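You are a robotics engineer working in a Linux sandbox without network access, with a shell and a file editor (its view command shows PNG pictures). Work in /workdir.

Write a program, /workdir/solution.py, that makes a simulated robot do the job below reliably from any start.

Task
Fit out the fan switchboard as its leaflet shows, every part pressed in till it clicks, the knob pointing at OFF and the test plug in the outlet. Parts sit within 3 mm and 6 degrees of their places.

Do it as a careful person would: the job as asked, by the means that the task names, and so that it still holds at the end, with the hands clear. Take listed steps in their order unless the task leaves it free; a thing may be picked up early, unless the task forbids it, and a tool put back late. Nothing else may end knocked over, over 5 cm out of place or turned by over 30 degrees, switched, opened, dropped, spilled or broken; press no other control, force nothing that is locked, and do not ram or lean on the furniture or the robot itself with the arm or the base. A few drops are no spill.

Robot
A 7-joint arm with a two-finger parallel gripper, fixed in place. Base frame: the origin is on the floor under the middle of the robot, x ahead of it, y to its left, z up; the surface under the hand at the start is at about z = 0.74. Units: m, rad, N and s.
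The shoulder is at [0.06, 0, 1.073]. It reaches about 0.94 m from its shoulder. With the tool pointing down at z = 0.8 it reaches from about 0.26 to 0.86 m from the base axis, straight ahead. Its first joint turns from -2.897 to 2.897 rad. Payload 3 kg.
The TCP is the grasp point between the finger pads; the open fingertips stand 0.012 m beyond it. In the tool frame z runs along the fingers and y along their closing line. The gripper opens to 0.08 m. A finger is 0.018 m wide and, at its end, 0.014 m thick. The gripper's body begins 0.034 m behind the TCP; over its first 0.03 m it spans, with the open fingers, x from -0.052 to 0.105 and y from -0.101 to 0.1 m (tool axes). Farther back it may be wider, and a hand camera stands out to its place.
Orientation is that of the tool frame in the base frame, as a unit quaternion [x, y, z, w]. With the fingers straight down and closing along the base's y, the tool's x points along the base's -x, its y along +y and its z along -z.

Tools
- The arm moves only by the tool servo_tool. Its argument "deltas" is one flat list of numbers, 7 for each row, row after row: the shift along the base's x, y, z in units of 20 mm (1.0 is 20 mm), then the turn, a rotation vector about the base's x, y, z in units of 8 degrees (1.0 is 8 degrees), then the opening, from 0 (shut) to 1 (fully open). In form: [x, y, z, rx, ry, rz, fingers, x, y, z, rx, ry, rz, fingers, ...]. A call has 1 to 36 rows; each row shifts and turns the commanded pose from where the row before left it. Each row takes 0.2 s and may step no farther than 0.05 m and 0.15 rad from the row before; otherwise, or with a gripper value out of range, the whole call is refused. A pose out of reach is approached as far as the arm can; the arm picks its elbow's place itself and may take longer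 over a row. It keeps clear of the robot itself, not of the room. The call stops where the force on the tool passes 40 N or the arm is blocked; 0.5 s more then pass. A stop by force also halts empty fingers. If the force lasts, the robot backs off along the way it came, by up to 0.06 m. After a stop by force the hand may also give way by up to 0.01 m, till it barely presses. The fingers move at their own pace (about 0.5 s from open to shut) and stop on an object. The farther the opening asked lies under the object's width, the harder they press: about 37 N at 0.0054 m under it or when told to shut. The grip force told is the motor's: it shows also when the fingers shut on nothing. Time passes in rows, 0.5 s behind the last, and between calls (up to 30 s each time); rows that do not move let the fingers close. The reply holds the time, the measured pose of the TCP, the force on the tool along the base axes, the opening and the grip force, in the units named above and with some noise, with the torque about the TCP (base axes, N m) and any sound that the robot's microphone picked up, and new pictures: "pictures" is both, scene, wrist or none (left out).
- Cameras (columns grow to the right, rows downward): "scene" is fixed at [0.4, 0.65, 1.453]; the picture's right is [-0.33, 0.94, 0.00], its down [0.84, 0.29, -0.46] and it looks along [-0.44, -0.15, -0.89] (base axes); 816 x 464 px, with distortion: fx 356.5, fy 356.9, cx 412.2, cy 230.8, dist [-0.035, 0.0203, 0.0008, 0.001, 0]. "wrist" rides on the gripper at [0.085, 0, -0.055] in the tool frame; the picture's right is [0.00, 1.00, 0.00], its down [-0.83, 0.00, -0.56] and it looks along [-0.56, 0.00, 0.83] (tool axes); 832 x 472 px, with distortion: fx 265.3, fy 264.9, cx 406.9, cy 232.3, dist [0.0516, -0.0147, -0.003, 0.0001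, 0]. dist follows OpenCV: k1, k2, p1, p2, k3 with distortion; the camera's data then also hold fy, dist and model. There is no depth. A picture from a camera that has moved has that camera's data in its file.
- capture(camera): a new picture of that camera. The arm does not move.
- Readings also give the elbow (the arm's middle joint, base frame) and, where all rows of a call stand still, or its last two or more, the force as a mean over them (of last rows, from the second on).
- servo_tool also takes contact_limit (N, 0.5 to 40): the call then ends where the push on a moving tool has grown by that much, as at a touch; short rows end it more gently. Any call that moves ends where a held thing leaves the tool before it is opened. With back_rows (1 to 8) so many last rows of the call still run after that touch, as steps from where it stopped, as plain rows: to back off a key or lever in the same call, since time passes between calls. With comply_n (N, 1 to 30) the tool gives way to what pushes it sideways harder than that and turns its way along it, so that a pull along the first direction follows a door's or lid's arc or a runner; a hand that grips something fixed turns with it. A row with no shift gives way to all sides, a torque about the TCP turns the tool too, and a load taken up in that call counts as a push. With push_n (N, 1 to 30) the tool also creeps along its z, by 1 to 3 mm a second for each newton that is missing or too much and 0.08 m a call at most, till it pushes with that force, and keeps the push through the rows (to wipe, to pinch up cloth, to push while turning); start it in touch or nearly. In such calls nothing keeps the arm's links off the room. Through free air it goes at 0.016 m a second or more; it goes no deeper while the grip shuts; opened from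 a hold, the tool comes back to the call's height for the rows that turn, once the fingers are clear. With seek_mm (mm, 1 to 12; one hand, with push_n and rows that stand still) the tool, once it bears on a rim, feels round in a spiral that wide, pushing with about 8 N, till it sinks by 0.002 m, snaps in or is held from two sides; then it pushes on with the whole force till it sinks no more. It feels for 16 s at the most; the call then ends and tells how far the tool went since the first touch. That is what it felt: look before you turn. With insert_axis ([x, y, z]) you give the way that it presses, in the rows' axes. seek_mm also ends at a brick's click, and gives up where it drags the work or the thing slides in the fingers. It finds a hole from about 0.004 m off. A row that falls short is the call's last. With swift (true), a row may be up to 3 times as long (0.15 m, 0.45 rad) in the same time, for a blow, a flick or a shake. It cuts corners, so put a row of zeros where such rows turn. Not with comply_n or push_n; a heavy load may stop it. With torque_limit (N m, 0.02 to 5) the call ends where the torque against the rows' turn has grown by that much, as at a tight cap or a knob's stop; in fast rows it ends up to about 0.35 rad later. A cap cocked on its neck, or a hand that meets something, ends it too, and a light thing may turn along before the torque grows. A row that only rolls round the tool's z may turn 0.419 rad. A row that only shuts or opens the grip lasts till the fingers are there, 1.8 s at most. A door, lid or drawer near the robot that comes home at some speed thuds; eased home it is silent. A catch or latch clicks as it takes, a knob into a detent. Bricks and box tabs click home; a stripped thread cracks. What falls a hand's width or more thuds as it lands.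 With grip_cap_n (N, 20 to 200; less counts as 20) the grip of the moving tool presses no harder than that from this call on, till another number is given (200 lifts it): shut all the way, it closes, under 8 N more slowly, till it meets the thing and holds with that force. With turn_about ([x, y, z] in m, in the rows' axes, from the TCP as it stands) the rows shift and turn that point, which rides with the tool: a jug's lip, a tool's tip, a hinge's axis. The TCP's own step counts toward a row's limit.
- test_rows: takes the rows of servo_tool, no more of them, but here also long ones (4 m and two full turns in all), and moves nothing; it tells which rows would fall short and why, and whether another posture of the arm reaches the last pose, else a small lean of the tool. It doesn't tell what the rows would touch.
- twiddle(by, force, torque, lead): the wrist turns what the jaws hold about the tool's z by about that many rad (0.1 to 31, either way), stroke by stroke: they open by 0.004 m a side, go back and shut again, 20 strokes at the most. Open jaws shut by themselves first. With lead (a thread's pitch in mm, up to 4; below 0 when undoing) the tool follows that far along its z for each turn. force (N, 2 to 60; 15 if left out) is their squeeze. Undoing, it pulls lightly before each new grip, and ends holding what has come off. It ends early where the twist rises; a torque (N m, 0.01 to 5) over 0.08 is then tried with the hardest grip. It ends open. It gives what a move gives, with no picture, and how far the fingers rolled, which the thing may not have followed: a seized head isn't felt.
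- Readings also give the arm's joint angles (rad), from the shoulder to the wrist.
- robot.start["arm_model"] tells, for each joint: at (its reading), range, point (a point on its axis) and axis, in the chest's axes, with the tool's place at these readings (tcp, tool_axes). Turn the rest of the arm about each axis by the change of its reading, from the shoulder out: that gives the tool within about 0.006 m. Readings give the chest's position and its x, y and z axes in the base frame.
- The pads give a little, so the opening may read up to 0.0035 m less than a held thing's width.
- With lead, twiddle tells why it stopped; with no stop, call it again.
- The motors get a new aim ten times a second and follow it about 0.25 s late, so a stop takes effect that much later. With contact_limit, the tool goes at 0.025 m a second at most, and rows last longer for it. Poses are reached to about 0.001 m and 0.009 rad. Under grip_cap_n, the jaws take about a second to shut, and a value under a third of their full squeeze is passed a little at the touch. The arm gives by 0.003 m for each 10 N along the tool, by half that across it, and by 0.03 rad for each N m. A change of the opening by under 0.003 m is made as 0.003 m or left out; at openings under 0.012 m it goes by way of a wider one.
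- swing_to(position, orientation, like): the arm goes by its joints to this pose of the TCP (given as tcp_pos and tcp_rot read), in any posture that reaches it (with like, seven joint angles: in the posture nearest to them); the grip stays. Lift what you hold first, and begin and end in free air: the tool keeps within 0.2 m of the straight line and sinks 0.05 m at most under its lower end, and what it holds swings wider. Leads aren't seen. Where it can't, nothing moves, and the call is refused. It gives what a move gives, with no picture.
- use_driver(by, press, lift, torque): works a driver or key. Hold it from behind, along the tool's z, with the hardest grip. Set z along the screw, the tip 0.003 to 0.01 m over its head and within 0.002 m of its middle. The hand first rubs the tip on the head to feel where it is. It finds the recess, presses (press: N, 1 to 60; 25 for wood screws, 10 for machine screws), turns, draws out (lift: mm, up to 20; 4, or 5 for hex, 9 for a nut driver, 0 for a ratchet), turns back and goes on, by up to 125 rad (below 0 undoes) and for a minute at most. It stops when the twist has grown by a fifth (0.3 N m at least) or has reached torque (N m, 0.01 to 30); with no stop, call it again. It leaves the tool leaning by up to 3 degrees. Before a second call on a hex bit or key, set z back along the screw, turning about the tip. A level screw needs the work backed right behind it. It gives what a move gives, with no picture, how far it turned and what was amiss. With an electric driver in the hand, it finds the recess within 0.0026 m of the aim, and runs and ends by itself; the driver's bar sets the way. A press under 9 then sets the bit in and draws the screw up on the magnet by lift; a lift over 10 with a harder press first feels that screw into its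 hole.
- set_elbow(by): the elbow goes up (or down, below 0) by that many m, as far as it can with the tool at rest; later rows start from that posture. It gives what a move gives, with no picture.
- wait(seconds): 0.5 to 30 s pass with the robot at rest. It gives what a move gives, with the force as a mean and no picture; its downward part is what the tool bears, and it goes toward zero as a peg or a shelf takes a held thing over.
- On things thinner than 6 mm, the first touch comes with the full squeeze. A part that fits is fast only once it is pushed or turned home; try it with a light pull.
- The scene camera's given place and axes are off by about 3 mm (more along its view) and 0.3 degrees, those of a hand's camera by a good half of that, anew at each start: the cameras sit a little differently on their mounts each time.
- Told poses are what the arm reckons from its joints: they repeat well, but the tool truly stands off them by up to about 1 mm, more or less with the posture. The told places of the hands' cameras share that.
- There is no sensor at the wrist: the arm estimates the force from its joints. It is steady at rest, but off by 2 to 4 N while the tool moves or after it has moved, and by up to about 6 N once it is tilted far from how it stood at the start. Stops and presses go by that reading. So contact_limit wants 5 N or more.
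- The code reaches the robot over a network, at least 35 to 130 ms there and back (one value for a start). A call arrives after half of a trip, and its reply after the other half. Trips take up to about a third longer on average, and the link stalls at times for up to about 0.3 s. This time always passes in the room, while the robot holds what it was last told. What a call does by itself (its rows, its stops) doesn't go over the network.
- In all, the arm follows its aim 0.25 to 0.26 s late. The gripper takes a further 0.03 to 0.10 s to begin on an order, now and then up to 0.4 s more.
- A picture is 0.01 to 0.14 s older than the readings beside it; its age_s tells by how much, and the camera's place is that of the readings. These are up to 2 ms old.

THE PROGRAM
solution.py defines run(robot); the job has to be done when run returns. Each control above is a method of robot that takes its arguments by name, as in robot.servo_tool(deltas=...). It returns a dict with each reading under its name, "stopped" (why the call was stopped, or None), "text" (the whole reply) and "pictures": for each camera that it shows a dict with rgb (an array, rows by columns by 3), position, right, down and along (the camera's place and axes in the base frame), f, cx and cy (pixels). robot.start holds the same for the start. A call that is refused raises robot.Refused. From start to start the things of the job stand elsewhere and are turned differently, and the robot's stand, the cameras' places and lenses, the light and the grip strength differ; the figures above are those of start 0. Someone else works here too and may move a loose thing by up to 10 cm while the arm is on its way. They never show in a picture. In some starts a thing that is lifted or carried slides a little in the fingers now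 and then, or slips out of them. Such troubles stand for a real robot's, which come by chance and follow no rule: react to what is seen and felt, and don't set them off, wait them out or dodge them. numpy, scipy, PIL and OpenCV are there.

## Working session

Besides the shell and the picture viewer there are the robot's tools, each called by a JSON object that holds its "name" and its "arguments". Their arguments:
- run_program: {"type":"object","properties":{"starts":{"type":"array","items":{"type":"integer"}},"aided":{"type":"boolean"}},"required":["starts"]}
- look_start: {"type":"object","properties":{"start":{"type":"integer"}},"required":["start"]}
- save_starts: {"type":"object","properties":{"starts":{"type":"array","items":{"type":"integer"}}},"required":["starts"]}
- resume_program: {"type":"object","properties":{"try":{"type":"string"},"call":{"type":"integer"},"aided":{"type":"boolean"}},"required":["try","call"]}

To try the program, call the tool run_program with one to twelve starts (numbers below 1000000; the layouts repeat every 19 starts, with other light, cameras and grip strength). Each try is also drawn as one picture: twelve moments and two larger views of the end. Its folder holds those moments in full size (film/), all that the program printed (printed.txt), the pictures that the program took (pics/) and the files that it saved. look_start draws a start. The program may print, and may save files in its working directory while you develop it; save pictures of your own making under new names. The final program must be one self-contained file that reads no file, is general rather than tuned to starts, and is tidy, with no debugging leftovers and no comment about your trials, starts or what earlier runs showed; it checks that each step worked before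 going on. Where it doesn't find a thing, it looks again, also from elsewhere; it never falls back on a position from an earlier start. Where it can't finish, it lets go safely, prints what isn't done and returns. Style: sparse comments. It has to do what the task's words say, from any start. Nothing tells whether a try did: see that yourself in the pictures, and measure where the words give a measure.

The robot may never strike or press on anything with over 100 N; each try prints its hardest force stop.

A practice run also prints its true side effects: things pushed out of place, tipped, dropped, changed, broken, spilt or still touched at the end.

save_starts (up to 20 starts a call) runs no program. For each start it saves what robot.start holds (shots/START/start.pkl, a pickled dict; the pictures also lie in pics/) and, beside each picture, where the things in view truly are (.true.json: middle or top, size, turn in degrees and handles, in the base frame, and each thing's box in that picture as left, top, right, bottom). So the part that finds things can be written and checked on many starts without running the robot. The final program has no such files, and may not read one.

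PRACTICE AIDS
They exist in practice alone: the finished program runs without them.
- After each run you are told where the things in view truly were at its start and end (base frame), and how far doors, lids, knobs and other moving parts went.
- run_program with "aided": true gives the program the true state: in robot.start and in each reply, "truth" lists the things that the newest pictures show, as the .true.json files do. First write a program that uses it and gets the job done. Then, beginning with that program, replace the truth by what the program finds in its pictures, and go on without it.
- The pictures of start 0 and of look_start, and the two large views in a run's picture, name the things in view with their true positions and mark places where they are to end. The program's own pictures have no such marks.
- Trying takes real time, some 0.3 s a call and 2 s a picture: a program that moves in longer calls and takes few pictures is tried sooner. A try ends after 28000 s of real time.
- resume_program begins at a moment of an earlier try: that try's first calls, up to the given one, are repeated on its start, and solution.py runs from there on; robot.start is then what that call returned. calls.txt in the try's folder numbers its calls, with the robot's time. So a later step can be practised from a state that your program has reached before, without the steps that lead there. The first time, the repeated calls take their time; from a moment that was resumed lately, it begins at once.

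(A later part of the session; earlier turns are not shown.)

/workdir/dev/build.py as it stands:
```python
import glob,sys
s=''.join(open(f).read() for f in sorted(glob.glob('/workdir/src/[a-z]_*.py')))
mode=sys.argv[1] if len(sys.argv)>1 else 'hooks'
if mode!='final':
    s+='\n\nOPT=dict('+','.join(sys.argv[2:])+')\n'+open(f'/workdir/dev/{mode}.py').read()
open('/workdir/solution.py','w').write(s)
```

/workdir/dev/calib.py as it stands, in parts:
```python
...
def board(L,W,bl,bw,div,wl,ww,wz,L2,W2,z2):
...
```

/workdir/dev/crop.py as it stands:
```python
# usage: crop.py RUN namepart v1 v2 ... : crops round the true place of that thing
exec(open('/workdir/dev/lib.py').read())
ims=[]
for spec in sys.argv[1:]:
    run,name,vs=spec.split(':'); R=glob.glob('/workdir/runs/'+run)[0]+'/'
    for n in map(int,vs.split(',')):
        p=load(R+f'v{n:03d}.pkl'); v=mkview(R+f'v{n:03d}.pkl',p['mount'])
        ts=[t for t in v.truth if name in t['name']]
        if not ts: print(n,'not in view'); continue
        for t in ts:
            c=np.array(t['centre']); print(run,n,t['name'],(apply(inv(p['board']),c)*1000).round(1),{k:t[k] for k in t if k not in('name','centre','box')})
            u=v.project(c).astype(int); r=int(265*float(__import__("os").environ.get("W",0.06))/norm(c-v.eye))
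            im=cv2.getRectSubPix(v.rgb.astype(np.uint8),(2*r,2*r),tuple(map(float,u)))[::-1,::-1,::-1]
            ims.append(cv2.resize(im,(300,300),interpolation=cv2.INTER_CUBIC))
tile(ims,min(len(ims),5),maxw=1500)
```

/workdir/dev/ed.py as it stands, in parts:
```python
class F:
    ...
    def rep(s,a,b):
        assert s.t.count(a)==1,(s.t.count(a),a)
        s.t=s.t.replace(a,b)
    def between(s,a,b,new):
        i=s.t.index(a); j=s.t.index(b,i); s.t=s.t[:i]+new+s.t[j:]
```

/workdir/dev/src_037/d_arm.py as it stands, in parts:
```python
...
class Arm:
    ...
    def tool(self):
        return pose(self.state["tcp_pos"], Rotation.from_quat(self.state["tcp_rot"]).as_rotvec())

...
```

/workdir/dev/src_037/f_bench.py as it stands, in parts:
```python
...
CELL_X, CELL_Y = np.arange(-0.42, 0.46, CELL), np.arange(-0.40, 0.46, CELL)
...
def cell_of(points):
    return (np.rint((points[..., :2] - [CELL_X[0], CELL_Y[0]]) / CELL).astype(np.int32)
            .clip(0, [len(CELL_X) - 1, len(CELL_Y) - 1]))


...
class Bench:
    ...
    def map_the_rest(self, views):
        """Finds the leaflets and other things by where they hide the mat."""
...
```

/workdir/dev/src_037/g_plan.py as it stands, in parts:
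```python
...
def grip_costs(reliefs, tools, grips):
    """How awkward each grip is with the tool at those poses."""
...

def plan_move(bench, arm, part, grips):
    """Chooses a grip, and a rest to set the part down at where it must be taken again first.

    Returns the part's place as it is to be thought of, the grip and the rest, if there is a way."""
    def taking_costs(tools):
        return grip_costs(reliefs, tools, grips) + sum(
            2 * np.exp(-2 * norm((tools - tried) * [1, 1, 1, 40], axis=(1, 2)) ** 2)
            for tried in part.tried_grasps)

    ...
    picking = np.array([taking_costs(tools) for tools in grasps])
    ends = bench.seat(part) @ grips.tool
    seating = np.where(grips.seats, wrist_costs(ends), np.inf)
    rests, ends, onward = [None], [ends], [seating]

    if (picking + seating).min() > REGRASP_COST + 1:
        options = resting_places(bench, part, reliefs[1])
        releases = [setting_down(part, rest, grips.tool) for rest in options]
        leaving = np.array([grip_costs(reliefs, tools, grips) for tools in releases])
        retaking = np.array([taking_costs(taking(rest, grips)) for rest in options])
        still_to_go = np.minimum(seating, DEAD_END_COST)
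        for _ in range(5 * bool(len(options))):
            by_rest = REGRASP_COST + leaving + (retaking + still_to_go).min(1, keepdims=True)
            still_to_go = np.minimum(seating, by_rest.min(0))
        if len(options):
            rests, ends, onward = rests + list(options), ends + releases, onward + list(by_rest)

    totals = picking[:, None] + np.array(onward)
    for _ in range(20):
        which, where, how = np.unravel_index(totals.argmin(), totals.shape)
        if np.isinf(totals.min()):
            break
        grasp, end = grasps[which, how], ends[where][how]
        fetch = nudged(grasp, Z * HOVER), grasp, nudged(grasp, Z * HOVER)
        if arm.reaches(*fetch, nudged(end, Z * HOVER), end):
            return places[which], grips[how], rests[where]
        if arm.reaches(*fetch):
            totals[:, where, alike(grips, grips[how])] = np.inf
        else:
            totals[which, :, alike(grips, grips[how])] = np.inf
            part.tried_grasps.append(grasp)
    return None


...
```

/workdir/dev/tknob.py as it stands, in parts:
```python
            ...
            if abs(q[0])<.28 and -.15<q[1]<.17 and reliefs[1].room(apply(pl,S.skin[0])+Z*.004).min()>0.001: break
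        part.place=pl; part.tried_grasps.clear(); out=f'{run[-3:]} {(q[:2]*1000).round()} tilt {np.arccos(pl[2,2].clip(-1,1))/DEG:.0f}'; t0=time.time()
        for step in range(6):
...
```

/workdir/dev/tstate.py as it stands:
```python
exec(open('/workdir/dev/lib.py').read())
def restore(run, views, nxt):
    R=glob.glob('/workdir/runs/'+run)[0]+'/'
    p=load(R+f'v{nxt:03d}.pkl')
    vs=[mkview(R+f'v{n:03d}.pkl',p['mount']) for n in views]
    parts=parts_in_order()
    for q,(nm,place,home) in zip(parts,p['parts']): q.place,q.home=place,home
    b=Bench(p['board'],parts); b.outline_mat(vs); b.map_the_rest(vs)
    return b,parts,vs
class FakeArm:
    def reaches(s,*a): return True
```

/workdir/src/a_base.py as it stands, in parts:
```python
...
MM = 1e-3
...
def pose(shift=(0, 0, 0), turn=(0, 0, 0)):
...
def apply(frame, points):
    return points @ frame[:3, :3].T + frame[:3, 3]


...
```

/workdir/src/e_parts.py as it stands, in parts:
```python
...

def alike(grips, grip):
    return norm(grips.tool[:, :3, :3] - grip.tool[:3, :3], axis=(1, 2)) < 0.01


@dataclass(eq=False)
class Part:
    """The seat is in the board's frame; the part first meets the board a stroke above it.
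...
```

```bash
cd /workdir && grep -n "alike" src/*.py && python3 - <<'E'
exec(open('/workdir/dev/ed.py').read())
with F('e_parts.py') as f:
    f.between('def alike(','@dataclass(eq=False)\nclass Part','')
with F('g_plan.py') as f:
    f.rep('''def plan_move(''','''def turned_alike(tools, tool):
    return norm(tools[..., :3, :3] - tool[:3, :3], axis=(-2, -1)) < 0.2


def plan_move(''')
    f.rep('''    totals = picking[:, None] + np.array(onward)
''','''    totals = picking[..., None] + np.array(onward).T
''')
    f.rep('which, where, how = np.unravel','which, how, where = np.unravel')
    f.rep('totals[:, where, alike(grips, grips[how])] = np.inf','totals[:, turned_alike(ends[where], end), where] = np.inf')
    f.rep('totals[which, :, alike(grips, grips[how])] = np.inf','totals[turned_alike(grasps, grasp)] = np.inf')
E
OMP_NUM_THREADS=1 timeout 570 python3 dev/tknob.py 8 1
```

```text
src/e_parts.py:46:def alike(grips, grip):
src/g_plan.py:96:            totals[:, where, alike(grips, grips[how])] = np.inf
src/g_plan.py:98:            totals[which, :, alike(grips, grips[how])] = np.inf
122 [-178.   54.] tilt 90 | lean 15/15 -> 90 [ -60. -104.] | lean 45/27 -> 0 [ -60. -104.] | lean 0 seat 19s
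122 [ -84. -142.] tilt 180 | lean 30/42 -> 90 [ -60. -104.] | lean 3/0 -> 90 [ -60. -104.] | lean 45/27 -> 0 [ -60. -104.] | lean 0 seat 35s
124 [-220.   22.] tilt 90 | lean 4/0 -> 90 [  60. -104.] | lean 45/27 -> 0 [ -60. -104.] | lean 0 seat 19s
124 [-188.  -36.] tilt 180 | lean 0/0 -> 180 [  60. -104.] | lean 45/27 -> 90 [  60. -104.] | lean 0/0 -> 90 [  -0. -104.] | lean 45/27 -> 0 [ -60. -104.] | lean 0 seat 44s
126 [-186.  -70.] tilt 90 | lean 1/0 -> 90 [ -60. -104.] | lean 45/27 -> 0 [ -60. -104.] | lean 0 seat 24s
126 [-140.  148.] tilt 180 | lean 30/42 -> 90 [ -60. -104.] | lean 3/0 -> 90 [ -60. -104.] | lean 45/27 -> 0 [ -60. -104.] | lean 0 seat 23s
134 [-162. -120.] tilt 90 | lean 4/0 -> 90 [ -92. -104.] | lean 45/27 -> 0 [ -32. -104.] | lean 0 seat 14s
134 [-60.  88.] tilt 180 | lean 15/15 -> 180 [ -92. -104.] | lean 45/27 -> 90 [-152. -100.] | lean 3/0 -> 90 [ -92. -104.] | lean 30/42 -> 0 [ -92. -104.] | lean 0 seat 29s
133 [-166.  -96.] tilt 90 | lean 1/0 -> 90 [ 100. -104.] | lean 45/27 -> 0 [ 100. -104.] | lean 0 seat 14s
133 [-214.   -4.] tilt 180 | lean 0/0 -> 180 [ 100. -104.] | lean 45/27 -> 90 [ 100. -104.] | lean 2/0 -> 90 [ 100. -104.] | lean 45/27 -> 0 [ 100. -104.] | lean 0 seat 28s
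132 [-248. -132.] tilt 90 | lean 30/42 -> 0 [ -60. -104.] | lean 0 seat 7s
132 [-78. 102.] tilt 180 | lean 15/15 -> 180 [  60. -104.] | lean 30/42 -> 90 [ -60. -104.] | lean 3/0 -> 90 [ -60. -104.] | lean 45/27 -> 0 [ -60. -104.] | lean 0 seat 29s
```

```bash
cd /workdir && python3 dev/build.py hooks TUMBLE=8 ROUNDS=4
```

```text
(no output)
```

{"name": "run_program", "arguments": {"starts": [132,133,135], "aided": true}}

```text
start 132: the program ran to its end; ended at 649 s after 280 calls; force stops 0; side effects: none; picture: runs/039_start132/film.png
truly, at the start (base frame, m): black fuse module middle [0.302, 0.341, 0.758], turned 109.0 degrees; red lamp module middle [0.376, 0.373, 0.755], turned -152.0 degrees; white switch module middle [0.136, 0.585, 0.756], turned 75.0 degrees; grey regulator module middle [0.244, 0.422, 0.759], turned -145.0 degrees; white switch module middle [0.5, 0.504, 0.756], turned 21.0 degrees; white outlet module middle [0.093, 0.663, 0.754], turned -78.0 degrees; cover frame middle [0.387, 0.734, 0.745], turned -45.0 degrees; speed knob middle [0.268, 0.734, 0.749], turned 177.0 degrees; orange test plug middle [0.41, 0.445, 0.761], turned 89.0 degrees; red t-shirt middle [0.545, 0.321, 0.757], its own corners (two of the hem, then the upper outer ends) [[0.654, 0.347, 0.757], [0.51, 0.408, 0.753], [0.383, 0.234, 0.761], [0.479, 0.201, 0.784]], the middle of its top edge [0.54, 0.26, 0.741], 36% lying open
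truly, at the end (base frame, m): black fuse module middle [0.302, 0.341, 0.758], turned 109.0 degrees; red lamp module middle [0.376, 0.373, 0.755], turned -152.0 degrees; white switch module middle [0.136, 0.585, 0.756], turned 75.0 degrees; grey regulator module middle [0.244, 0.422, 0.759], turned -145.0 degrees; white switch module middle [0.5, 0.504, 0.756], turned 21.0 degrees; white outlet module middle [0.093, 0.663, 0.754], turned -78.0 degrees; cover frame middle [0.387, 0.734, 0.745], turned -45.0 degrees; speed knob middle [0.589, 0.567, 0.749], turned -62.0 degrees; orange test plug middle [0.41, 0.445, 0.761], turned 89.0 degrees; switchboard leaflet middle [0.531, 0.84, 0.873], turned -47.0 degrees; red t-shirt middle [0.545, 0.321, 0.757], its own corners (two of the hem, then the upper outer ends) [[0.654, 0.347, 0.757], [0.51, 0.408, 0.753], [0.383, 0.234, 0.761], [0.479, 0.201, 0.784]], the middle of its top edge [0.54, 0.26, 0.741], 36% lying open
 187.0 TROUBLE the arm was stopped on its way
Stopped: done [2, 5, 2, 3, 5].
Not fitted: knob, fuse, lamp, first switch, second switch, regulator, outlet, cover frame, test plug.
 648.8 end {'calls': 280, 'views': 64}

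start 133: the program ran to its end; ended at 657 s after 298 calls; force stops 0; side effects: none; picture: runs/039_start133/film.png
truly, at the start (base frame, m): black fuse module middle [0.301, 0.614, 0.758], turned 48.0 degrees; red lamp module middle [0.411, 0.535, 0.755], turned 127.0 degrees; white switch module middle [0.177, 0.364, 0.756], turned -118.0 degrees; grey regulator module middle [0.351, 0.345, 0.759], turned -158.0 degrees; white switch module middle [0.35, 0.273, 0.756], turned 125.0 degrees; white outlet module middle [0.273, 0.346, 0.754], turned -86.0 degrees; cover frame middle [0.101, 0.578, 0.745], turned 18.0 degrees; speed knob middle [0.061, 0.318, 0.749], turned 138.0 degrees; orange test plug middle [0.413, 0.664, 0.756], turned 14.0 degrees; red t-shirt middle [0.608, 0.462, 0.757], its own corners (two of the hem, then the upper outer ends) [[0.667, 0.558, 0.757], [0.521, 0.499, 0.753], [0.555, 0.287, 0.761], [0.646, 0.331, 0.784]], the middle of its top edge [0.648, 0.416, 0.741], 36% lying open
truly, at the end (base frame, m): black fuse module middle [0.301, 0.614, 0.758], turned 48.0 degrees; red lamp module middle [0.411, 0.535, 0.755], turned 127.0 degrees; white switch module middle [0.177, 0.364, 0.756], turned -118.0 degrees; white outlet module middle [0.273, 0.346, 0.754], turned -86.0 degrees; cover frame middle [0.095, 0.579, 0.745], turned 18.0 degrees; speed knob middle [0.423, 0.626, 0.749], turned -10.0 degrees; orange test plug middle [0.413, 0.664, 0.756], turned 14.0 degrees; switchboard leaflet middle [0.207, 0.783, 0.873], turned 0.0 degrees; red t-shirt middle [0.608, 0.462, 0.757], its own corners (two of the hem, then the upper outer ends) [[0.667, 0.558, 0.757], [0.521, 0.499, 0.753], [0.555, 0.287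, 0.761], [0.646, 0.331, 0.784]], the middle of its top edge [0.648, 0.416, 0.741], 36% lying open
Stopped: done [2, 2, 7, 2, 4].
Not fitted: knob, fuse, lamp, first switch, second switch, regulator, outlet, cover frame, test plug.
 656.6 end {'calls': 298, 'views': 62}

start 135: the program ran to its end; ended at 956 s after 403 calls; force stops 0; side effects: none; picture: runs/039_start135/film.png
truly, at the start (base frame, m): black fuse module middle [0.134, 0.399, 0.758], turned 179.0 degrees; red lamp module middle [0.232, 0.351, 0.755], turned -108.0 degrees; white switch module middle [0.085, 0.508, 0.756], turned -138.0 degrees; grey regulator module middle [0.299, 0.292, 0.759], turned -104.0 degrees; white switch module middle [0.373, 0.356, 0.756], turned -4.0 degrees; white outlet module middle [0.002, 0.535, 0.754], turned -139.0 degrees; cover frame middle [0.292, 0.614, 0.745], turned -43.0 degrees; speed knob middle [0.123, 0.652, 0.749], turned -43.0 degrees; orange test plug middle [0.447, 0.532, 0.761], turned -43.0 degrees; red t-shirt middle [0.509, 0.215, 0.757], its own corners (two of the hem, then the upper outer ends) [[0.619, 0.241, 0.757], [0.474, 0.302, 0.753], [0.348, 0.128, 0.761], [0.444, 0.095, 0.784]], the middle of its top edge [0.504, 0.154, 0.741], 36% lying open
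truly, at the end (base frame, m): black fuse module middle [0.134, 0.399, 0.758], turned 179.0 degrees; red lamp module middle [0.232, 0.35, 0.755], turned -108.0 degrees; white switch module middle [0.085, 0.508, 0.756], turned -138.0 degrees; grey regulator module middle [0.299, 0.292, 0.759], turned -104.0 degrees; white switch module middle [0.373, 0.356, 0.756], turned -4.0 degrees; white outlet module middle [0.002, 0.535, 0.754], turned -139.0 degrees; cover frame middle [0.292, 0.614, 0.745], turned -43.0 degrees; speed knob middle [0.27, 0.801, 0.749], turned 69.0 degrees; orange test plug middle [0.447, 0.532, 0.761], turned -43.0 degrees; red t-shirt middle [0.509, 0.215, 0.757], its own corners (two of the hem, then the upper outer ends) [[0.619, 0.241, 0.757], [0.474, 0.302, 0.753], [0.348, 0.128, 0.761], [0.444, 0.095, 0.784]], the middle of its top edge [0.504, 0.154, 0.741], 36% lying open; switchboard leaflet middle [0.474, 0.734, 0.873], turned -49.0 degrees
 258.9  no plan knob
 258.9  no plan knob
 258.9 TROUBLE the hand finds no way to take the knob
 338.9  no plan knob
 338.9  no plan knob
 338.9 TROUBLE the hand finds no way to take the knob
 419.8  no plan knob
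 419.8  no plan knob
 419.8 TROUBLE the hand finds no way to take the knob
 499.9  no plan knob
 499.9  no plan knob
 499.9 TROUBLE the hand finds no way to take the knob
 581.6 UNTWIST [2.855, -0.749, -1.89, 2.012, -1.004, 1.108, -1.056]
 618.1  no plan knob
 618.1  no plan knob
 618.1 TROUBLE the hand finds no way to take the knob
 684.9  no plan knob
 684.9  no plan knob
 684.9 TROUBLE the hand finds no way to take the knob
 764.3  no plan knob
 764.3  no plan knob
 764.3 TROUBLE the hand finds no way to take the knob
 846.2  no plan knob
 846.2  no plan knob
 846.2 TROUBLE the hand finds no way to take the knob
Stopped: STUCK [2, 2, 2].
Not fitted: knob, fuse, lamp, first switch, second switch, regulator, outlet, cover frame, test plug.
 955.9 end {'calls': 403, 'views': 122}
```

```bash
cd /workdir; OMP_NUM_THREADS=1 python3 dev/tum.py 039_start135 knob | cut -c1-200 | head -30; OMP_NUM_THREADS=1 python3 dev/tum.py 039_start133 knob | cut -c1-200 | head -70; W=0.09 OMP_NUM_THREADS=1 python3 dev/crop.py 039_start135:knob:26,27,28,29,30,31,32,33,34,35
```

```text
    33 v8 SURVEY [-209.   33.  -31.] tilt 2 up [-0.04  0.    1.  ] TRUE [-209.   32.  -31.] tilt 0
    33  plan  tips [0. 0. 6.] along [ 0.  0. -1.] across [-1.  0.  0.] gap 37 seat
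    59 v9 track [-209.   34.  -32.] tilt 1 up [-0.02  0.01  1.  ]  e0.84 c0.70 m0.84 TRUE [-209.   32.  -30.] tilt 0
    64      op 23.0
    70      op 23.0
    71      op 38.2
    73  TUMBLED knob [ 164.    71.9   19.5 -170.2   21.2   42.4]
   103 v16 SURVEY [ 83.  97. -32.] tilt 2 up [0.02 0.03 1.  ] TRUE [ 83.  96. -30.] tilt 0
   103  plan  tips [0. 0. 6.] along [ 0.  0. -1.] across [-1.  0.  0.] gap 31 seat
   131 v17 track [ 83.  97. -31.] tilt 2 up [0.01 0.03 1.  ]  e0.91 c0.75 m0.76 TRUE [ 83.  96. -29.] tilt 0
   135      op 23.0
   144      op 23.0
   145      op 38.2
   147  TUMBLED knob [ 42.7 -95.9  14.6 -22.9 172.8   1.1]
   176 v24 SURVEY [ 53. -91. -31.] tilt 2 up [ 0.03 -0.01  1.  ] TRUE [ 52. -93. -29.] tilt 0
   176  plan  tips [0. 0. 6.] along [ 0.  0. -1.] across [ 0.5 -0.9  0. ] gap 31 seat
   210 v25 track [ 53. -91. -31.] tilt 2 up [0.03 0.   1.  ]  e0.85 c0.39 m0.71 TRUE [ 52. -93. -29.] tilt 0
   210  plan  tips [0. 0. 6.] along [ 0.  0. -1.] across [ 0.8 -0.6  0. ] gap 37 seat
   213 v26 track [ 54. -92. -29.] tilt 1 up [-0.01  0.    1.  ]  e0.98 c0.38 m0.69 TRUE [ 52. -93. -29.] tilt 0
   213  plan  tips [0. 0. 6.] along [ 0.  0. -1.] across [ 0.8 -0.6  0. ] gap 37 seat
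   216 v27 track [ 54. -92. -29.] tilt 0 up [-0.01  0.    1.  ]  e0.96 c0.34 m0.70 TRUE [ 52. -93. -29.] tilt 0
   220      op 23.0
   227      op 23.0
   228      op 38.2
   230  TUMBLED knob [-218.9  179.9    9.  -103.1  114.1   29.2]
   259 v34 SURVEY [-211.  243.  -32.] tilt 180 up [-0.    0.01 -1.  ] TRUE [-210.  241.  -30.] tilt 180
   259  TROUBLE the hand finds no way to take the knob
   339 v45 SURVEY [-211.  242.  -31.] tilt 179 up [ 0.01 -0.01 -1.  ] TRUE [-210.  242.  -31.] tilt 180
   339  TROUBLE the hand finds no way to take the knob
   420 v56 SURVEY [-211.  242.  -32.] tilt 179 up [-0.01 -0.01 -1.  ] TRUE [-210.  242.  -31.] tilt 180
    32 v8 SURVEY [-174. -147.  -31.] tilt 2 up [-0.02  0.03  1.  ] TRUE [170. 148. -27.] tilt 0
    32  plan  tips [0. 0. 6.] along [ 0.  0. -1.] across [-1.  0.  0.] gap 37 seat
    66 v9 track [-174. -147.  -31.] tilt 2 up [-0.02  0.03  1.  ]  e0.86 c0.91 m0.77 TRUE [-174. -147.  -28.] tilt 0
    70      op 23.2
    81      op 23.2
    82      op 38.2
    84  TUMBLED knob [-231.5  -33.2    4.9  -19.7 -157.3   -3.9]
   112 v16 SURVEY [-235.  -29.  -31.] tilt 4 up [ 0.01 -0.06  1.  ] TRUE [-235.  -29.  -28.] tilt 0
   112  plan  tips [0. 0. 6.] along [ 0.  0. -1.] across [-0.9 -0.3  0. ] gap 37 seat
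   140 v17 track [-236.  -29.  -30.] tilt 1 up [-0.01  0.01  1.  ]  e0.80 c0.57 m0.82 TRUE [-235.  -29.  -28.] tilt 0
   145      op 23.2
   150      op 23.2
   151      op 38.2
   153  TUMBLED knob [-127.8  115.6   28.6   69.1 -141.2   15.1]
   180 v24 SURVEY [-204.   81.  -28.] tilt 84 up [-0.81  0.58  0.11] TRUE [-204.   80.  -25.] tilt 90
   180  plan  tips [-0.  0. 10.] along [-0. -1.  0.] across [ 1. -0.  0.] gap 37 [180. -60. -28.] tilt 90 up [ 0.  1. -0.]
   213 v25 track [-204.   80.  -27.] tilt 88 up [-0.33  0.94  0.04]  e0.81 c0.64 m0.31 TRUE [-205.   80.  -25.] tilt 90
   213  plan  tips [-0.  0. 10.] along [-0. -1.  0.] across [ 1. -0.  0.] gap 37 [180. -60. -28.] tilt 90 up [ 0.  1. -0.]
   225 v26 track [-204.   80.  -26.] tilt 88 up [0.01 1.   0.04]  e0.72 c0.67 m0.23 TRUE [-205.   80.  -25.] tilt 90
   229      op 23.0
   238 v27 track [183. -59.  -4.] tilt 92 up [ 0.    1.   -0.03]  e0.96 c0.82 m0.00 TRUE [181. -60.  -2.] tilt 92
   242      op 31.0
   243  plan  tips [-0. -4. 10.] along [-0. -1.  0.] across [ 1. -0.  0.] gap 37 [180. -60. -28.] tilt 90 up [ 0.  1. -0.]
   255 v28 track [180. -61. -27.] tilt 88 up [0.18 0.98 0.03]  e0.91 c0.87 m0.63 TRUE [180. -62. -26.] tilt 90
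   260      op 23.0
   263 v29 track [182. -57.  -3.] tilt 91 up [ 0.17  0.99 -0.02]  e0.95 c0.85 m0.00 TRUE [181. -58.  -1.] tilt 92
   267      op 31.0
   268  plan  tips [ 0. -4. 10.] along [ 0. -1.  0.] across [-1. -0.  0.] gap 37 [180.   0. -28.] tilt 90 up [ 0.  1. -0.]
   285 v30 track [179. -56. -27.] tilt 90 up [-0.17  0.99  0.  ]  e0.77 c0.68 m0.70 TRUE [179. -57. -26.] tilt 90
   285  plan  tips [ 0. -4. 10.] along [ 0. -1.  0.] across [-1. -0.  0.] gap 37 [180.   0. -28.] tilt 90 up [ 0.  1. -0.]
   299 v31 track [179. -56. -27.] tilt 90 up [-0.17  0.99  0.01]  e0.83 c0.71 m0.65 TRUE [179. -57. -26.] tilt 90
   303      op 23.2
   307 v32 track [180.  -2.   2.] tilt 63 up [-0.05  0.89  0.45]  e0.60 c0.74 m0.00 TRUE [179.  -2.   0.] tilt 91
   312      op 31.2
   313  plan  tips [ 0. -4. 10.] along [ 0. -1.  0.] across [-1. -0.  0.] gap 37 [180.   0. -28.] tilt 90 up [ 0.  1. -0.]
   326 v33 track [174.  -2. -27.] tilt 90 up [-0.17  0.98 -0.01]  e0.81 c0.66 m0.64 TRUE [174.  -3. -26.] tilt 90
   326  plan  tips [ 0. -4. 10.] along [ 0. -1.  0.] across [-1. -0.  0.] gap 37 [180.   0. -28.] tilt 90 up [ 0.  1. -0.]
   338 v34 track [175.  -3. -27.] tilt 90 up [ 0.17  0.98 -0.01]  e0.77 c0.67 m0.67 TRUE [174.  -3. -26.] tilt 90
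   342      op 23.0
   346 v35 track [175.   2.  -6.] tilt 85 up [-0.    1.    0.09]  e0.46 c0.72 m0.00 TRUE [180.   1.   0.] tilt 90
   351      op 31.0
   352  plan  tips [-0. -4. 10.] along [-0. -1.  0.] across [ 1. -0.  0.] gap 37 [180.   0. -28.] tilt 90 up [ 0.  1. -0.]
   370 v36 track [185.  -0. -27.] tilt 89 up [0.17 0.99 0.02]  e0.88 c0.86 m0.57 TRUE [185.  -1. -26.] tilt 90
   370  plan  tips [ 0.  0. 10.] along [ 0.  -0.7 -0.7] across [ 1.  0. -0.] gap 37 [180.   0. -31.] tilt 0 up [0. 0. 1.]
   385 v37 track [185.  -1. -26.] tilt 89 up [-0.18  0.98  0.02]  e0.77 c0.90 m0.00 TRUE [185.  -1. -26.] tilt 90
   389      op 22.8
   398 v38 track [185.  -1.  -6.] tilt 18 up [0.02 0.31 0.95]  e0.71 c0.47 m0.00 TRUE [185.  -2.  -4.] tilt 19
   402      op 30.8
   403  plan  tips [0. 0. 6.] along [ 0.  0. -1.] across [-1.  0.  0.] gap 37 seat
   410 v39 track [188.  -1. -29.] tilt 0 up [ 0. -0.  1.]  e0.78 c0.78 m0.75 TRUE [189.  -2. -29.] tilt 0
   410  plan  tips [0. 0. 6.] along [ 0.  0. -1.] across [ 0.5 -0.9  0. ] gap 37 seat
   415 v40 track [189.  -2. -29.] tilt 1 up [-0.01 -0.01  1.  ]  e0.82 c0.82 m0.80 TRUE [189.  -2. -29.] tilt 0
   419      op 23.0
   427      op 23.0
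   428      op 37.8
   430  TUMBLED knob [-193.8   -8.5   12.8  155.6  -42.3   54.6]
   458 v47 SURVEY [-188.  -11.  -32.] tilt 1 up [-0.02 -0.01  1.  ] TRUE [-189.  -11.  -29.] tilt 0
   458  plan  tips [0. 0. 6.] along [ 0.  0. -1.] across [-1.  0.  0.] gap 37 seat
   492 v48 track [-188.  -11.  -32.] tilt 2 up [0.   0.04 1.  ]  e0.85 c0.82 m0.72 TRUE [-188.  -11.  -28.] tilt 0
   496      op 23.2
   501      op 23.2
   502      op 38.2
   504  TUMBLED knob [-167.7  169.9   17.4  -95.5  141.     9.5]
   530 v55 SURVEY [-167.  170.  -27.] tilt 87 up [0.08 1.   0.05] TRUE [-167.  170.  -24.] tilt 90
   530  plan  tips [-0.  0. 10.] along [-0.  -1.  -0.3] across [-1.  0. -0.] gap 37 [180.   0. -28.] tilt 90 up [ 0.  1. -0.]
   565 v56 track [-166.  170.  -27.] tilt 89 up [0.08 1.   0.02]  e0.83 c0.84 m0.50 TRUE [-167.  170.  -26.] tilt 90
   569      op 23.0
   576 v57 track [178.   1.  -5.] tilt 92 up [ 0.01  1.   -0.03]  e0.76 c0.63 m0.00 TRUE [182.  -0.  -3.] tilt 91
   580      op 30.8
   582  plan  tips [-0. -4. 10.] along [-0. -1.  0.] across [ 1. -0.  0.] gap 37 [180. -60. -28.] tilt 90 up [ 0.  1. -0.]
039_start135 26 speed knob [ 52.4 -92.6 -28.9] {'size': [0.024, 0.024, 0.018], 'yaw': -122.0, 'tilt': 0, 'foot_top_z': [0.74, 0.757]}
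039_start135 27 speed knob [ 52.4 -92.6 -28.9] {'size': [0.024, 0.024, 0.018], 'yaw': -122.0, 'tilt': 0, 'foot_top_z': [0.74, 0.757]}
039_start135 28 speed knob [-210.4  241.4  -29.9] {'size': [0.024, 0.024, 0.018], 'yaw': 69.0, 'tilt': 180, 'foot_top_z': [0.74, 0.757]}
039_start135 29 speed knob [-210.4  241.4  -29.9] {'size': [0.024, 0.024, 0.018], 'yaw': 69.0, 'tilt': 180, 'foot_top_z': [0.74, 0.757]}
039_start135 30 speed knob [-210.4  241.4  -29.9] {'size': [0.024, 0.024, 0.018], 'yaw': 69.0, 'tilt': 180, 'foot_top_z': [0.74, 0.757]}
039_start135 31 speed knob [-210.4  241.4  -29.9] {'size': [0.024, 0.024, 0.018], 'yaw': 69.0, 'tilt': 180, 'foot_top_z': [0.74, 0.757]}
039_start135 32 speed knob [-210.4  241.4  -29.9] {'size': [0.024, 0.024, 0.018], 'yaw': 69.0, 'tilt': 180, 'foot_top_z': [0.74, 0.757]}
039_start135 33 speed knob [-210.4  241.4  -29.9] {'size': [0.024, 0.024, 0.018], 'yaw': 69.0, 'tilt': 180, 'foot_top_z': [0.74, 0.757]}
039_start135 34 speed knob [-210.4  241.4  -29.9] {'size': [0.024, 0.024, 0.018], 'yaw': 69.0, 'tilt': 180, 'foot_top_z': [0.74, 0.757]}
039_start135 35 speed knob [-209.9  241.7  -30.9] {'size': [0.024, 0.024, 0.018], 'yaw': 69.0, 'tilt': 180, 'foot_top_z': [0.74, 0.757]}
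```

View /workdir/v/a.png

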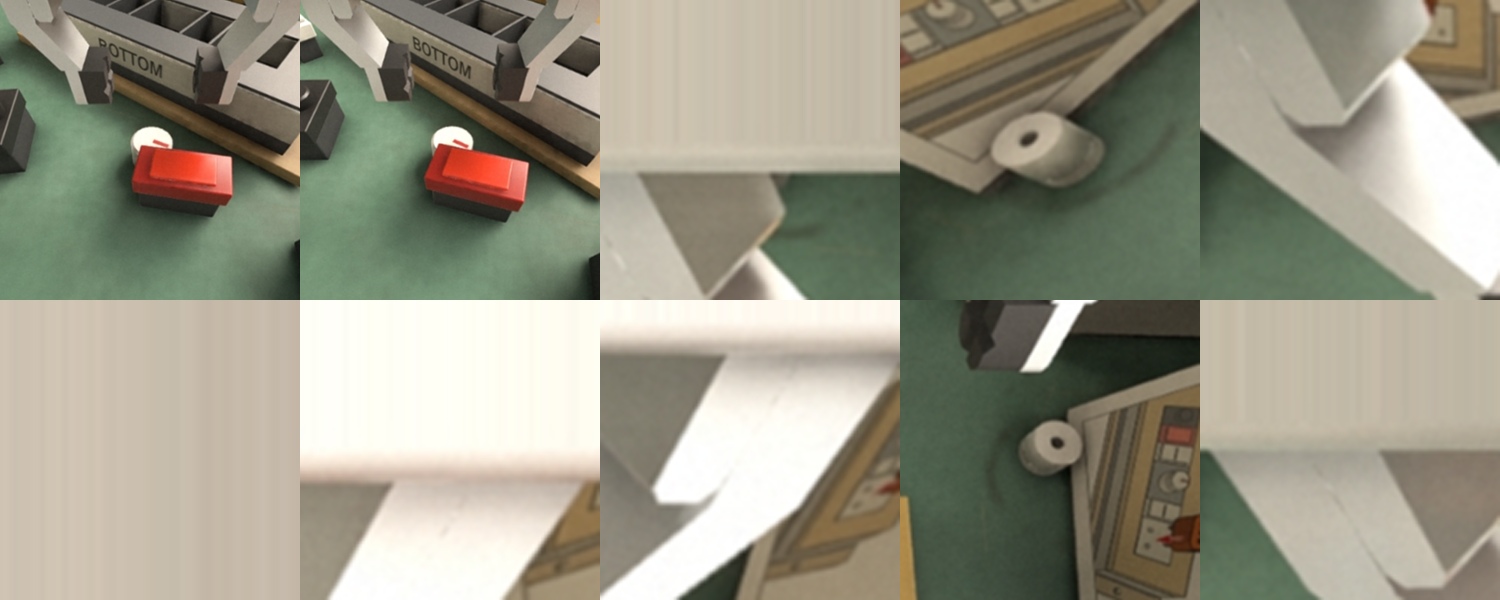

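```bash
cd /workdir && awk '$1>=242 && $1<=372' runs/039_start133/log.txt | grep -E "no reach|plan|UNTW" | cut -c1-200; awk '$1>=258 && $1<=260' runs/039_start135/log.txt | cut -c1-200 | head -40; cat > dev/t1.py <<'E'
exec(open('/workdir/dev/tstate.py').read())
b,parts,vs=restore('039_start135',range(28,35),35)
part=[p for p in parts if p.name=='knob'][0]
part.place=b.board@pose(np.array([-211,243,-23.5])*MM,X*np.pi)
b.map_the_rest(vs)
i=np.argmin(abs(CELL_X+.211)); print('foot',[round(CELL_Y[np.argmax(b.leaflets[k]>0)]*1000) for k in range(i-40,i+40,5)])
q=apply(inv(b.frame),part.place[:3,3]); print(q)
im=np.dstack([b.clutter*5000,b.leaflets*3000,b.bare*100]).clip(0,255).astype(np.uint8); c=cell_of(q); cv2.circle(im,(int(c[1]),int(c[0])),6,(255,255,255))
cv2.imwrite('/workdir/v/a.png',cv2.resize(np.rot90(im).copy(),None,fx=2,fy=2))
E
OMP_NUM_THREADS=1 python3 dev/t1.py
```

```text
 243.2    no reach [-191.3    0.2  -15.6   39.8  148.4   -9.4]
 243.2    no reach [-191.3    0.2  -15.6   39.8  148.4   -9.4]
 243.2  plan knob  grip [ -0.    8.  -10.   69.3 -69.3  69.3] gap 37 rest [171.8 -60.  -27.5  69.3  69.3  69.3] 9.8s
 268.5    no reach [-191.3    0.2  -15.6   39.8  148.4   -9.4]
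 268.5    no reach [-191.3    0.2  -15.6   39.8  148.4   -9.4]
 268.5  plan knob  grip [ -0.    8.  -10.   69.3  69.3 -69.3] gap 37 rest [171.8  -0.  -27.5  69.3  69.3  69.3] 9.1s
 284.7    no reach [-191.3    0.2  -15.6   39.8  148.4   -9.4]
 284.7    no reach [-191.3    0.2  -15.6   39.8  148.4   -9.4]
 284.7  plan knob  grip [ -0.    8.  -10.   69.3  69.3 -69.3] gap 37 rest [171.8  -0.  -27.5  69.3  69.3  69.3] 11.6s
 313.2    no reach [-191.3    0.2  -15.6   39.8  148.4   -9.4]
 313.2    no reach [-191.3    0.2  -15.6   39.8  148.4   -9.4]
 313.2  plan knob  grip [ -0.    8.  -10.   69.3  69.3 -69.3] gap 37 rest [171.8  -0.  -27.5  69.3  69.3  69.3] 9.6s
 325.6  plan knob  grip [ -0.    8.  -10.   69.3  69.3 -69.3] gap 37 rest [171.8  -0.  -27.5  69.3  69.3  69.3] 10.0s
 352.0    no reach [-191.3    0.2  -15.6   39.8  148.4   -9.4]
 352.0    no reach [-191.3    0.2  -15.6   39.8  148.4   -9.4]
 352.0  plan knob  grip [ -0.    8.  -10.   69.3 -69.3  69.3] gap 37 rest [171.8  -0.  -27.5  69.3  69.3  69.3] 10.9s
 370.0    no reach [-191.3    0.2  -15.6   39.8  148.4   -9.4]
 370.0    no reach [-191.3    0.2  -15.6   39.8  148.4   -9.4]
 370.0  plan knob  grip [ -0.    8.5 -18.5  35.2 -35.2  84.9] gap 37 rest [ 180.    -0.   -39.5    0.    -0.  -120. ] 10.7s
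 258.9    #128 n2 {'pictures': 'wrist'} [-180.4  106.4  115.3 -177.4   -3.2  -29.8] miss [ 0.3  0.2  0.3  0.1 -0.2 -0.1] F [0.8, -1.2, -0.1] op 79.9 q [-0.4  0.   1.2 -1. ] 
 258.9   view 34
 258.9  board [248.2 481.5 778.6] mount [ 0.4 -0.4 -0.7 -0.  -0.1 -0.1]
 258.9    knob [-210.8  243.   -23.9  175.1   39.7   -0.2]
 258.9    fuse [ -22.9 -138.4  -39.2   -0.6   -0.9 -136. ]
 258.9    lamp [  80.7 -103.9  -39.2   -0.1    1.3  117.3]
 258.9    first switch [ 177.4   -0.2  -39.3    0.3   -0.9 -138.8]
 258.9    second switch [-134.1  -96.   -39.2   -0.2    0.6   86.8]
 258.9    regulator [170.4 -97.7 -39.3  -0.6  -0.4 -58.9]
 258.9    outlet [-212.5 -135.8  -39.2   -0.8   -0.   -94. ]
 258.9    cover frame [-63.3 125.7 -39.8  -0.4  -0.1   2.4]
 258.9    test plug [104.6 177.2 -39.8  -0.   -0.2   2.5]
 258.9 advance knob (call 128)
 258.9 take knob (call 128)
 258.9  no plan knob
 258.9  no plan knob
 258.9 TROUBLE the hand finds no way to take the knob
 258.9 free_hand (call 128)
 258.9 advance knob (call 128)
 258.9 survey knob (call 128)
foot [206, 250, 252, 252, 252, 252, 252, 252, 252, 252, 250, 250, 250, 250, 248, 248]
[-0.21  0.24  0.02]
```

View /workdir/v/a.png

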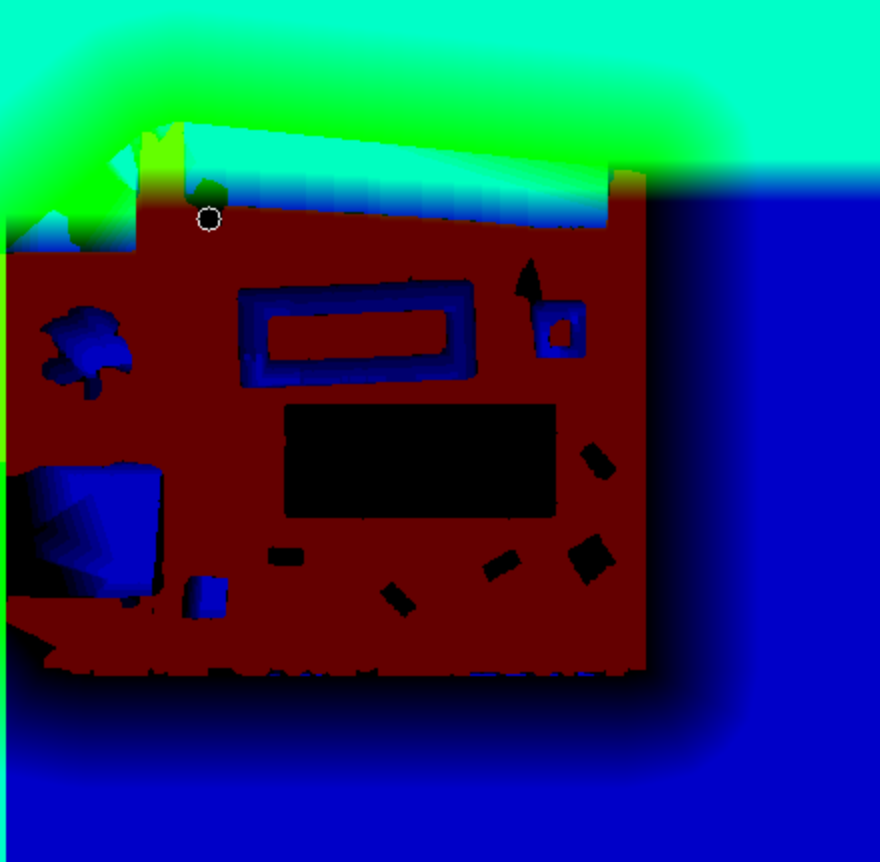

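```bash
cd /workdir && python3 - <<'E'
exec(open('/workdir/dev/ed.py').read())
with F('g_plan.py') as f:
    f.rep('leaving = np.array([grip_costs(reliefs, tools, grips) for tools in releases])','leaving = np.array([taking_costs(tools) for tools in releases])')
    f.rep('''            totals[:, turned_alike(ends[where], end), where] = np.inf
''','''            totals[:, turned_alike(ends[where], end), where] = np.inf
            part.tried_grasps.append(end)
''')
    f.t=f.t.replace('taking_costs','costs_at')
E
sed -i 's/tried_grasps/tried_poses/g' src/*.py dev/hooks.py dev/tknob.py; sed -n '/^def plan_move/,/^def plan_route/p' src/g_plan.py; awk 'length>100' src/*.py; rm -rf dev/src_039; cp -r src dev/src_039; python3 dev/build.py hooks TUMBLE=1 ROUNDS=4
```

```text
def plan_move(bench, arm, part, grips):
    """Chooses a grip, and a rest to set the part down at where it must be taken again first.

    Returns the part's place as it is to be thought of, the grip and the rest, if there is a way."""
    def costs_at(tools):
        return grip_costs(reliefs, tools, grips) + sum(
            2 * np.exp(-2 * norm((tools - tried) * [1, 1, 1, 40], axis=(1, 2)) ** 2)
            for tried in part.tried_poses)

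    reliefs = bench.reliefs(but=part)
    places = part.likenesses(part.place)
    grasps = np.array([taking(place, grips) for place in places])
    picking = np.array([costs_at(tools) for tools in grasps])
    ends = bench.seat(part) @ grips.tool
    seating = np.where(grips.seats, wrist_costs(ends), np.inf)
    rests, ends, onward = [None], [ends], [seating]

    if (picking + seating).min() > REGRASP_COST + 1:
        options = resting_places(bench, part, reliefs[1])
        releases = [setting_down(part, rest, grips.tool) for rest in options]
        leaving = np.array([costs_at(tools) for tools in releases])
        retaking = np.array([costs_at(taking(rest, grips)) for rest in options])
        still_to_go = np.minimum(seating, DEAD_END_COST)
        for _ in range(5 * bool(len(options))):
            by_rest = REGRASP_COST + leaving + (retaking + still_to_go).min(1, keepdims=True)
            still_to_go = np.minimum(seating, by_rest.min(0))
        if len(options):
            rests, ends, onward = rests + list(options), ends + releases, onward + list(by_rest)

    totals = picking[..., None] + np.array(onward).T
    for _ in range(20):
        which, how, where = np.unravel_index(totals.argmin(), totals.shape)
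        if np.isinf(totals.min()):
            break
        grasp, end = grasps[which, how], ends[where][how]
        fetch = nudged(grasp, Z * HOVER), grasp, nudged(grasp, Z * HOVER)
        if arm.reaches(*fetch, nudged(end, Z * HOVER), end):
            return places[which], grips[how], rests[where]
        if arm.reaches(*fetch):
            totals[:, turned_alike(ends[where], end), where] = np.inf
            part.tried_poses.append(end)
        else:
            totals[turned_alike(grasps, grasp)] = np.inf
            part.tried_poses.append(grasp)
    return None


def plan_route(bench, start, goal, gap, load):
```

{"name": "run_program", "arguments": {"starts": [136,137], "aided": true}}

```text
start 136: the program ran to its end; ended at 641 s after 269 calls; force stops 0; side effects: none; picture: runs/040_start136/film.png
truly, at the start (base frame, m): black fuse module middle [0.373, -0.394, 0.758], turned 2.0 degrees; red lamp module middle [0.264, -0.278, 0.755], turned -60.0 degrees; white switch module middle [0.347, -0.298, 0.756], turned -146.0 degrees; grey regulator module middle [0.432, -0.448, 0.759], turned 6.0 degrees; white switch module middle [0.44, -0.162, 0.756], turned -140.0 degrees; white outlet module middle [0.548, -0.109, 0.754], turned -18.0 degrees; cover frame middle [0.641, -0.334, 0.745], turned -133.0 degrees; speed knob middle [0.732, -0.369, 0.749], turned -47.0 degrees; orange test plug middle [0.548, -0.485, 0.763], turned -4.0 degrees; red t-shirt middle [0.25, -0.545, 0.757], its own corners (two of the hem, then the upper outer ends) [[0.277, -0.654, 0.757], [0.338, -0.51, 0.753], [0.164, -0.383, 0.761], [0.13, -0.479, 0.784]], the middle of its top edge [0.189, -0.54, 0.741], 36% lying open; orange t-shirt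 middle [-0.018, -0.737, 0.756], its own corners (two of the hem, then the upper outer ends) [[-0.078, -0.831, 0.742], [-0.037, -0.759, 0.749], [-0.076, -0.684, 0.741], [-0.043, -0.758, 0.741]], the middle of its top edge [0.146, -0.656, 0.753], 34% lying open
truly, at the end (base frame, m): black fuse module middle [0.757, -0.336, 0.758], turned 154.0 degrees; red lamp module middle [0.264, -0.278, 0.755], turned -60.0 degrees; white switch module middle [0.347, -0.298, 0.756], turned -146.0 degrees; grey regulator module middle [0.432, -0.448, 0.759], turned 6.0 degrees; white switch module middle [0.44, -0.162, 0.756], turned -140.0 degrees; white outlet module middle [0.454, -0.11, 0.754], turned -15.0 degrees; cover frame middle [0.642, -0.333, 0.745], turned -132.0 degrees; speed knob middle [0.732, -0.369, 0.749], turned -47.0 degrees; orange test plug middle [0.548, -0.485, 0.763], turned -4.0 degrees; switchboard leaflet middle [0.754, -0.541, 0.873], turned -135.0 degrees; cracked impeller middle [0.822, -0.125, 0.756], turned -135.0 degrees; yellow scrap tray middle [0.693, -0.007, 0.752], turned -135.0 degrees; exhaust fan leaflet middle [1.081, -0.148, 0.873], turned -135.0 degrees
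 170.8 TROUBLE the fuse is not where it was
Stopped: done [2, 7, 4, 2, 2].
Not fitted: fuse, lamp, first switch, second switch, regulator, outlet, cover frame, knob, test plug.
 640.9 end {'calls': 269, 'views': 66}

start 137: the program ran to its end; ended at 677 s after 289 calls; force stops 0; side effects: none; picture: runs/040_start137/film.png
truly, at the start (base frame, m): black fuse module middle [0.107, 0.603, 0.758], turned -138.0 degrees; red lamp module middle [0.425, 0.408, 0.755], turned 178.0 degrees; white switch module middle [0.053, 0.448, 0.756], turned -124.0 degrees; grey regulator module middle [0.353, 0.285, 0.759], turned 123.0 degrees; white switch module middle [0.038, 0.556, 0.756], turned 102.0 degrees; white outlet module middle [0.123, 0.39, 0.754], turned 85.0 degrees; cover frame middle [0.302, 0.657, 0.745], turned -43.0 degrees; speed knob middle [0.075, 0.52, 0.749], turned -45.0 degrees; orange test plug middle [0.458, 0.531, 0.761], turned -75.0 degrees; yellow scrap tray middle [-0.028, 0.658, 0.752], turned -45.0 degrees; white grille middle [-0.159, 0.774, 0.822], turned -45.0 degrees; cracked impeller middle [0.09, 0.787, 0.756], turned -45.0 degrees
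truly, at the end (base frame, m): black fuse module middle [0.093, 0.633, 0.751], turned 161.0 degrees; red lamp module middle [0.425, 0.408, 0.755], turned 178.0 degrees; white switch module middle [0.053, 0.448, 0.756], turned -124.0 degrees; grey regulator module middle [0.353, 0.285, 0.759], turned 123.0 degrees; white switch module middle [0.038, 0.556, 0.756], turned 102.0 degrees; white outlet module middle [0.123, 0.39, 0.754], turned 85.0 degrees; cover frame middle [0.302, 0.658, 0.745], turned -42.0 degrees; speed knob middle [0.075, 0.52, 0.749], turned -45.0 degrees; orange test plug middle [0.458, 0.531, 0.761], turned -75.0 degrees; yellow scrap tray middle [-0.028, 0.658, 0.752], turned -45.0 degrees; cracked impeller middle [0.09, 0.787, 0.756], turned -45.0 degrees; white grille middle [-0.159, 0.774, 0.822], turned -45.0 degrees; switchboard leaflet middle [0.46, 0.763, 0.873], turned -41.0 degrees; exhaust fan leaflet middle [0.112, 1.046, 0.873], turned -45.0 degrees
 283.3 TROUBLE the fuse is not where it was
 486.3 TROUBLE the fuse has left the fingers
 534.9 UNTWIST [2.861, -0.953, -1.796, 1.941, -1.269, 1.309, -1.005]
Stopped: done [2, 4, 5, 4, 2].
Not fitted: fuse, lamp, first switch, second switch, regulator, outlet, cover frame, knob, test plug.
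 677.4 end {'calls': 289, 'views': 73}
```

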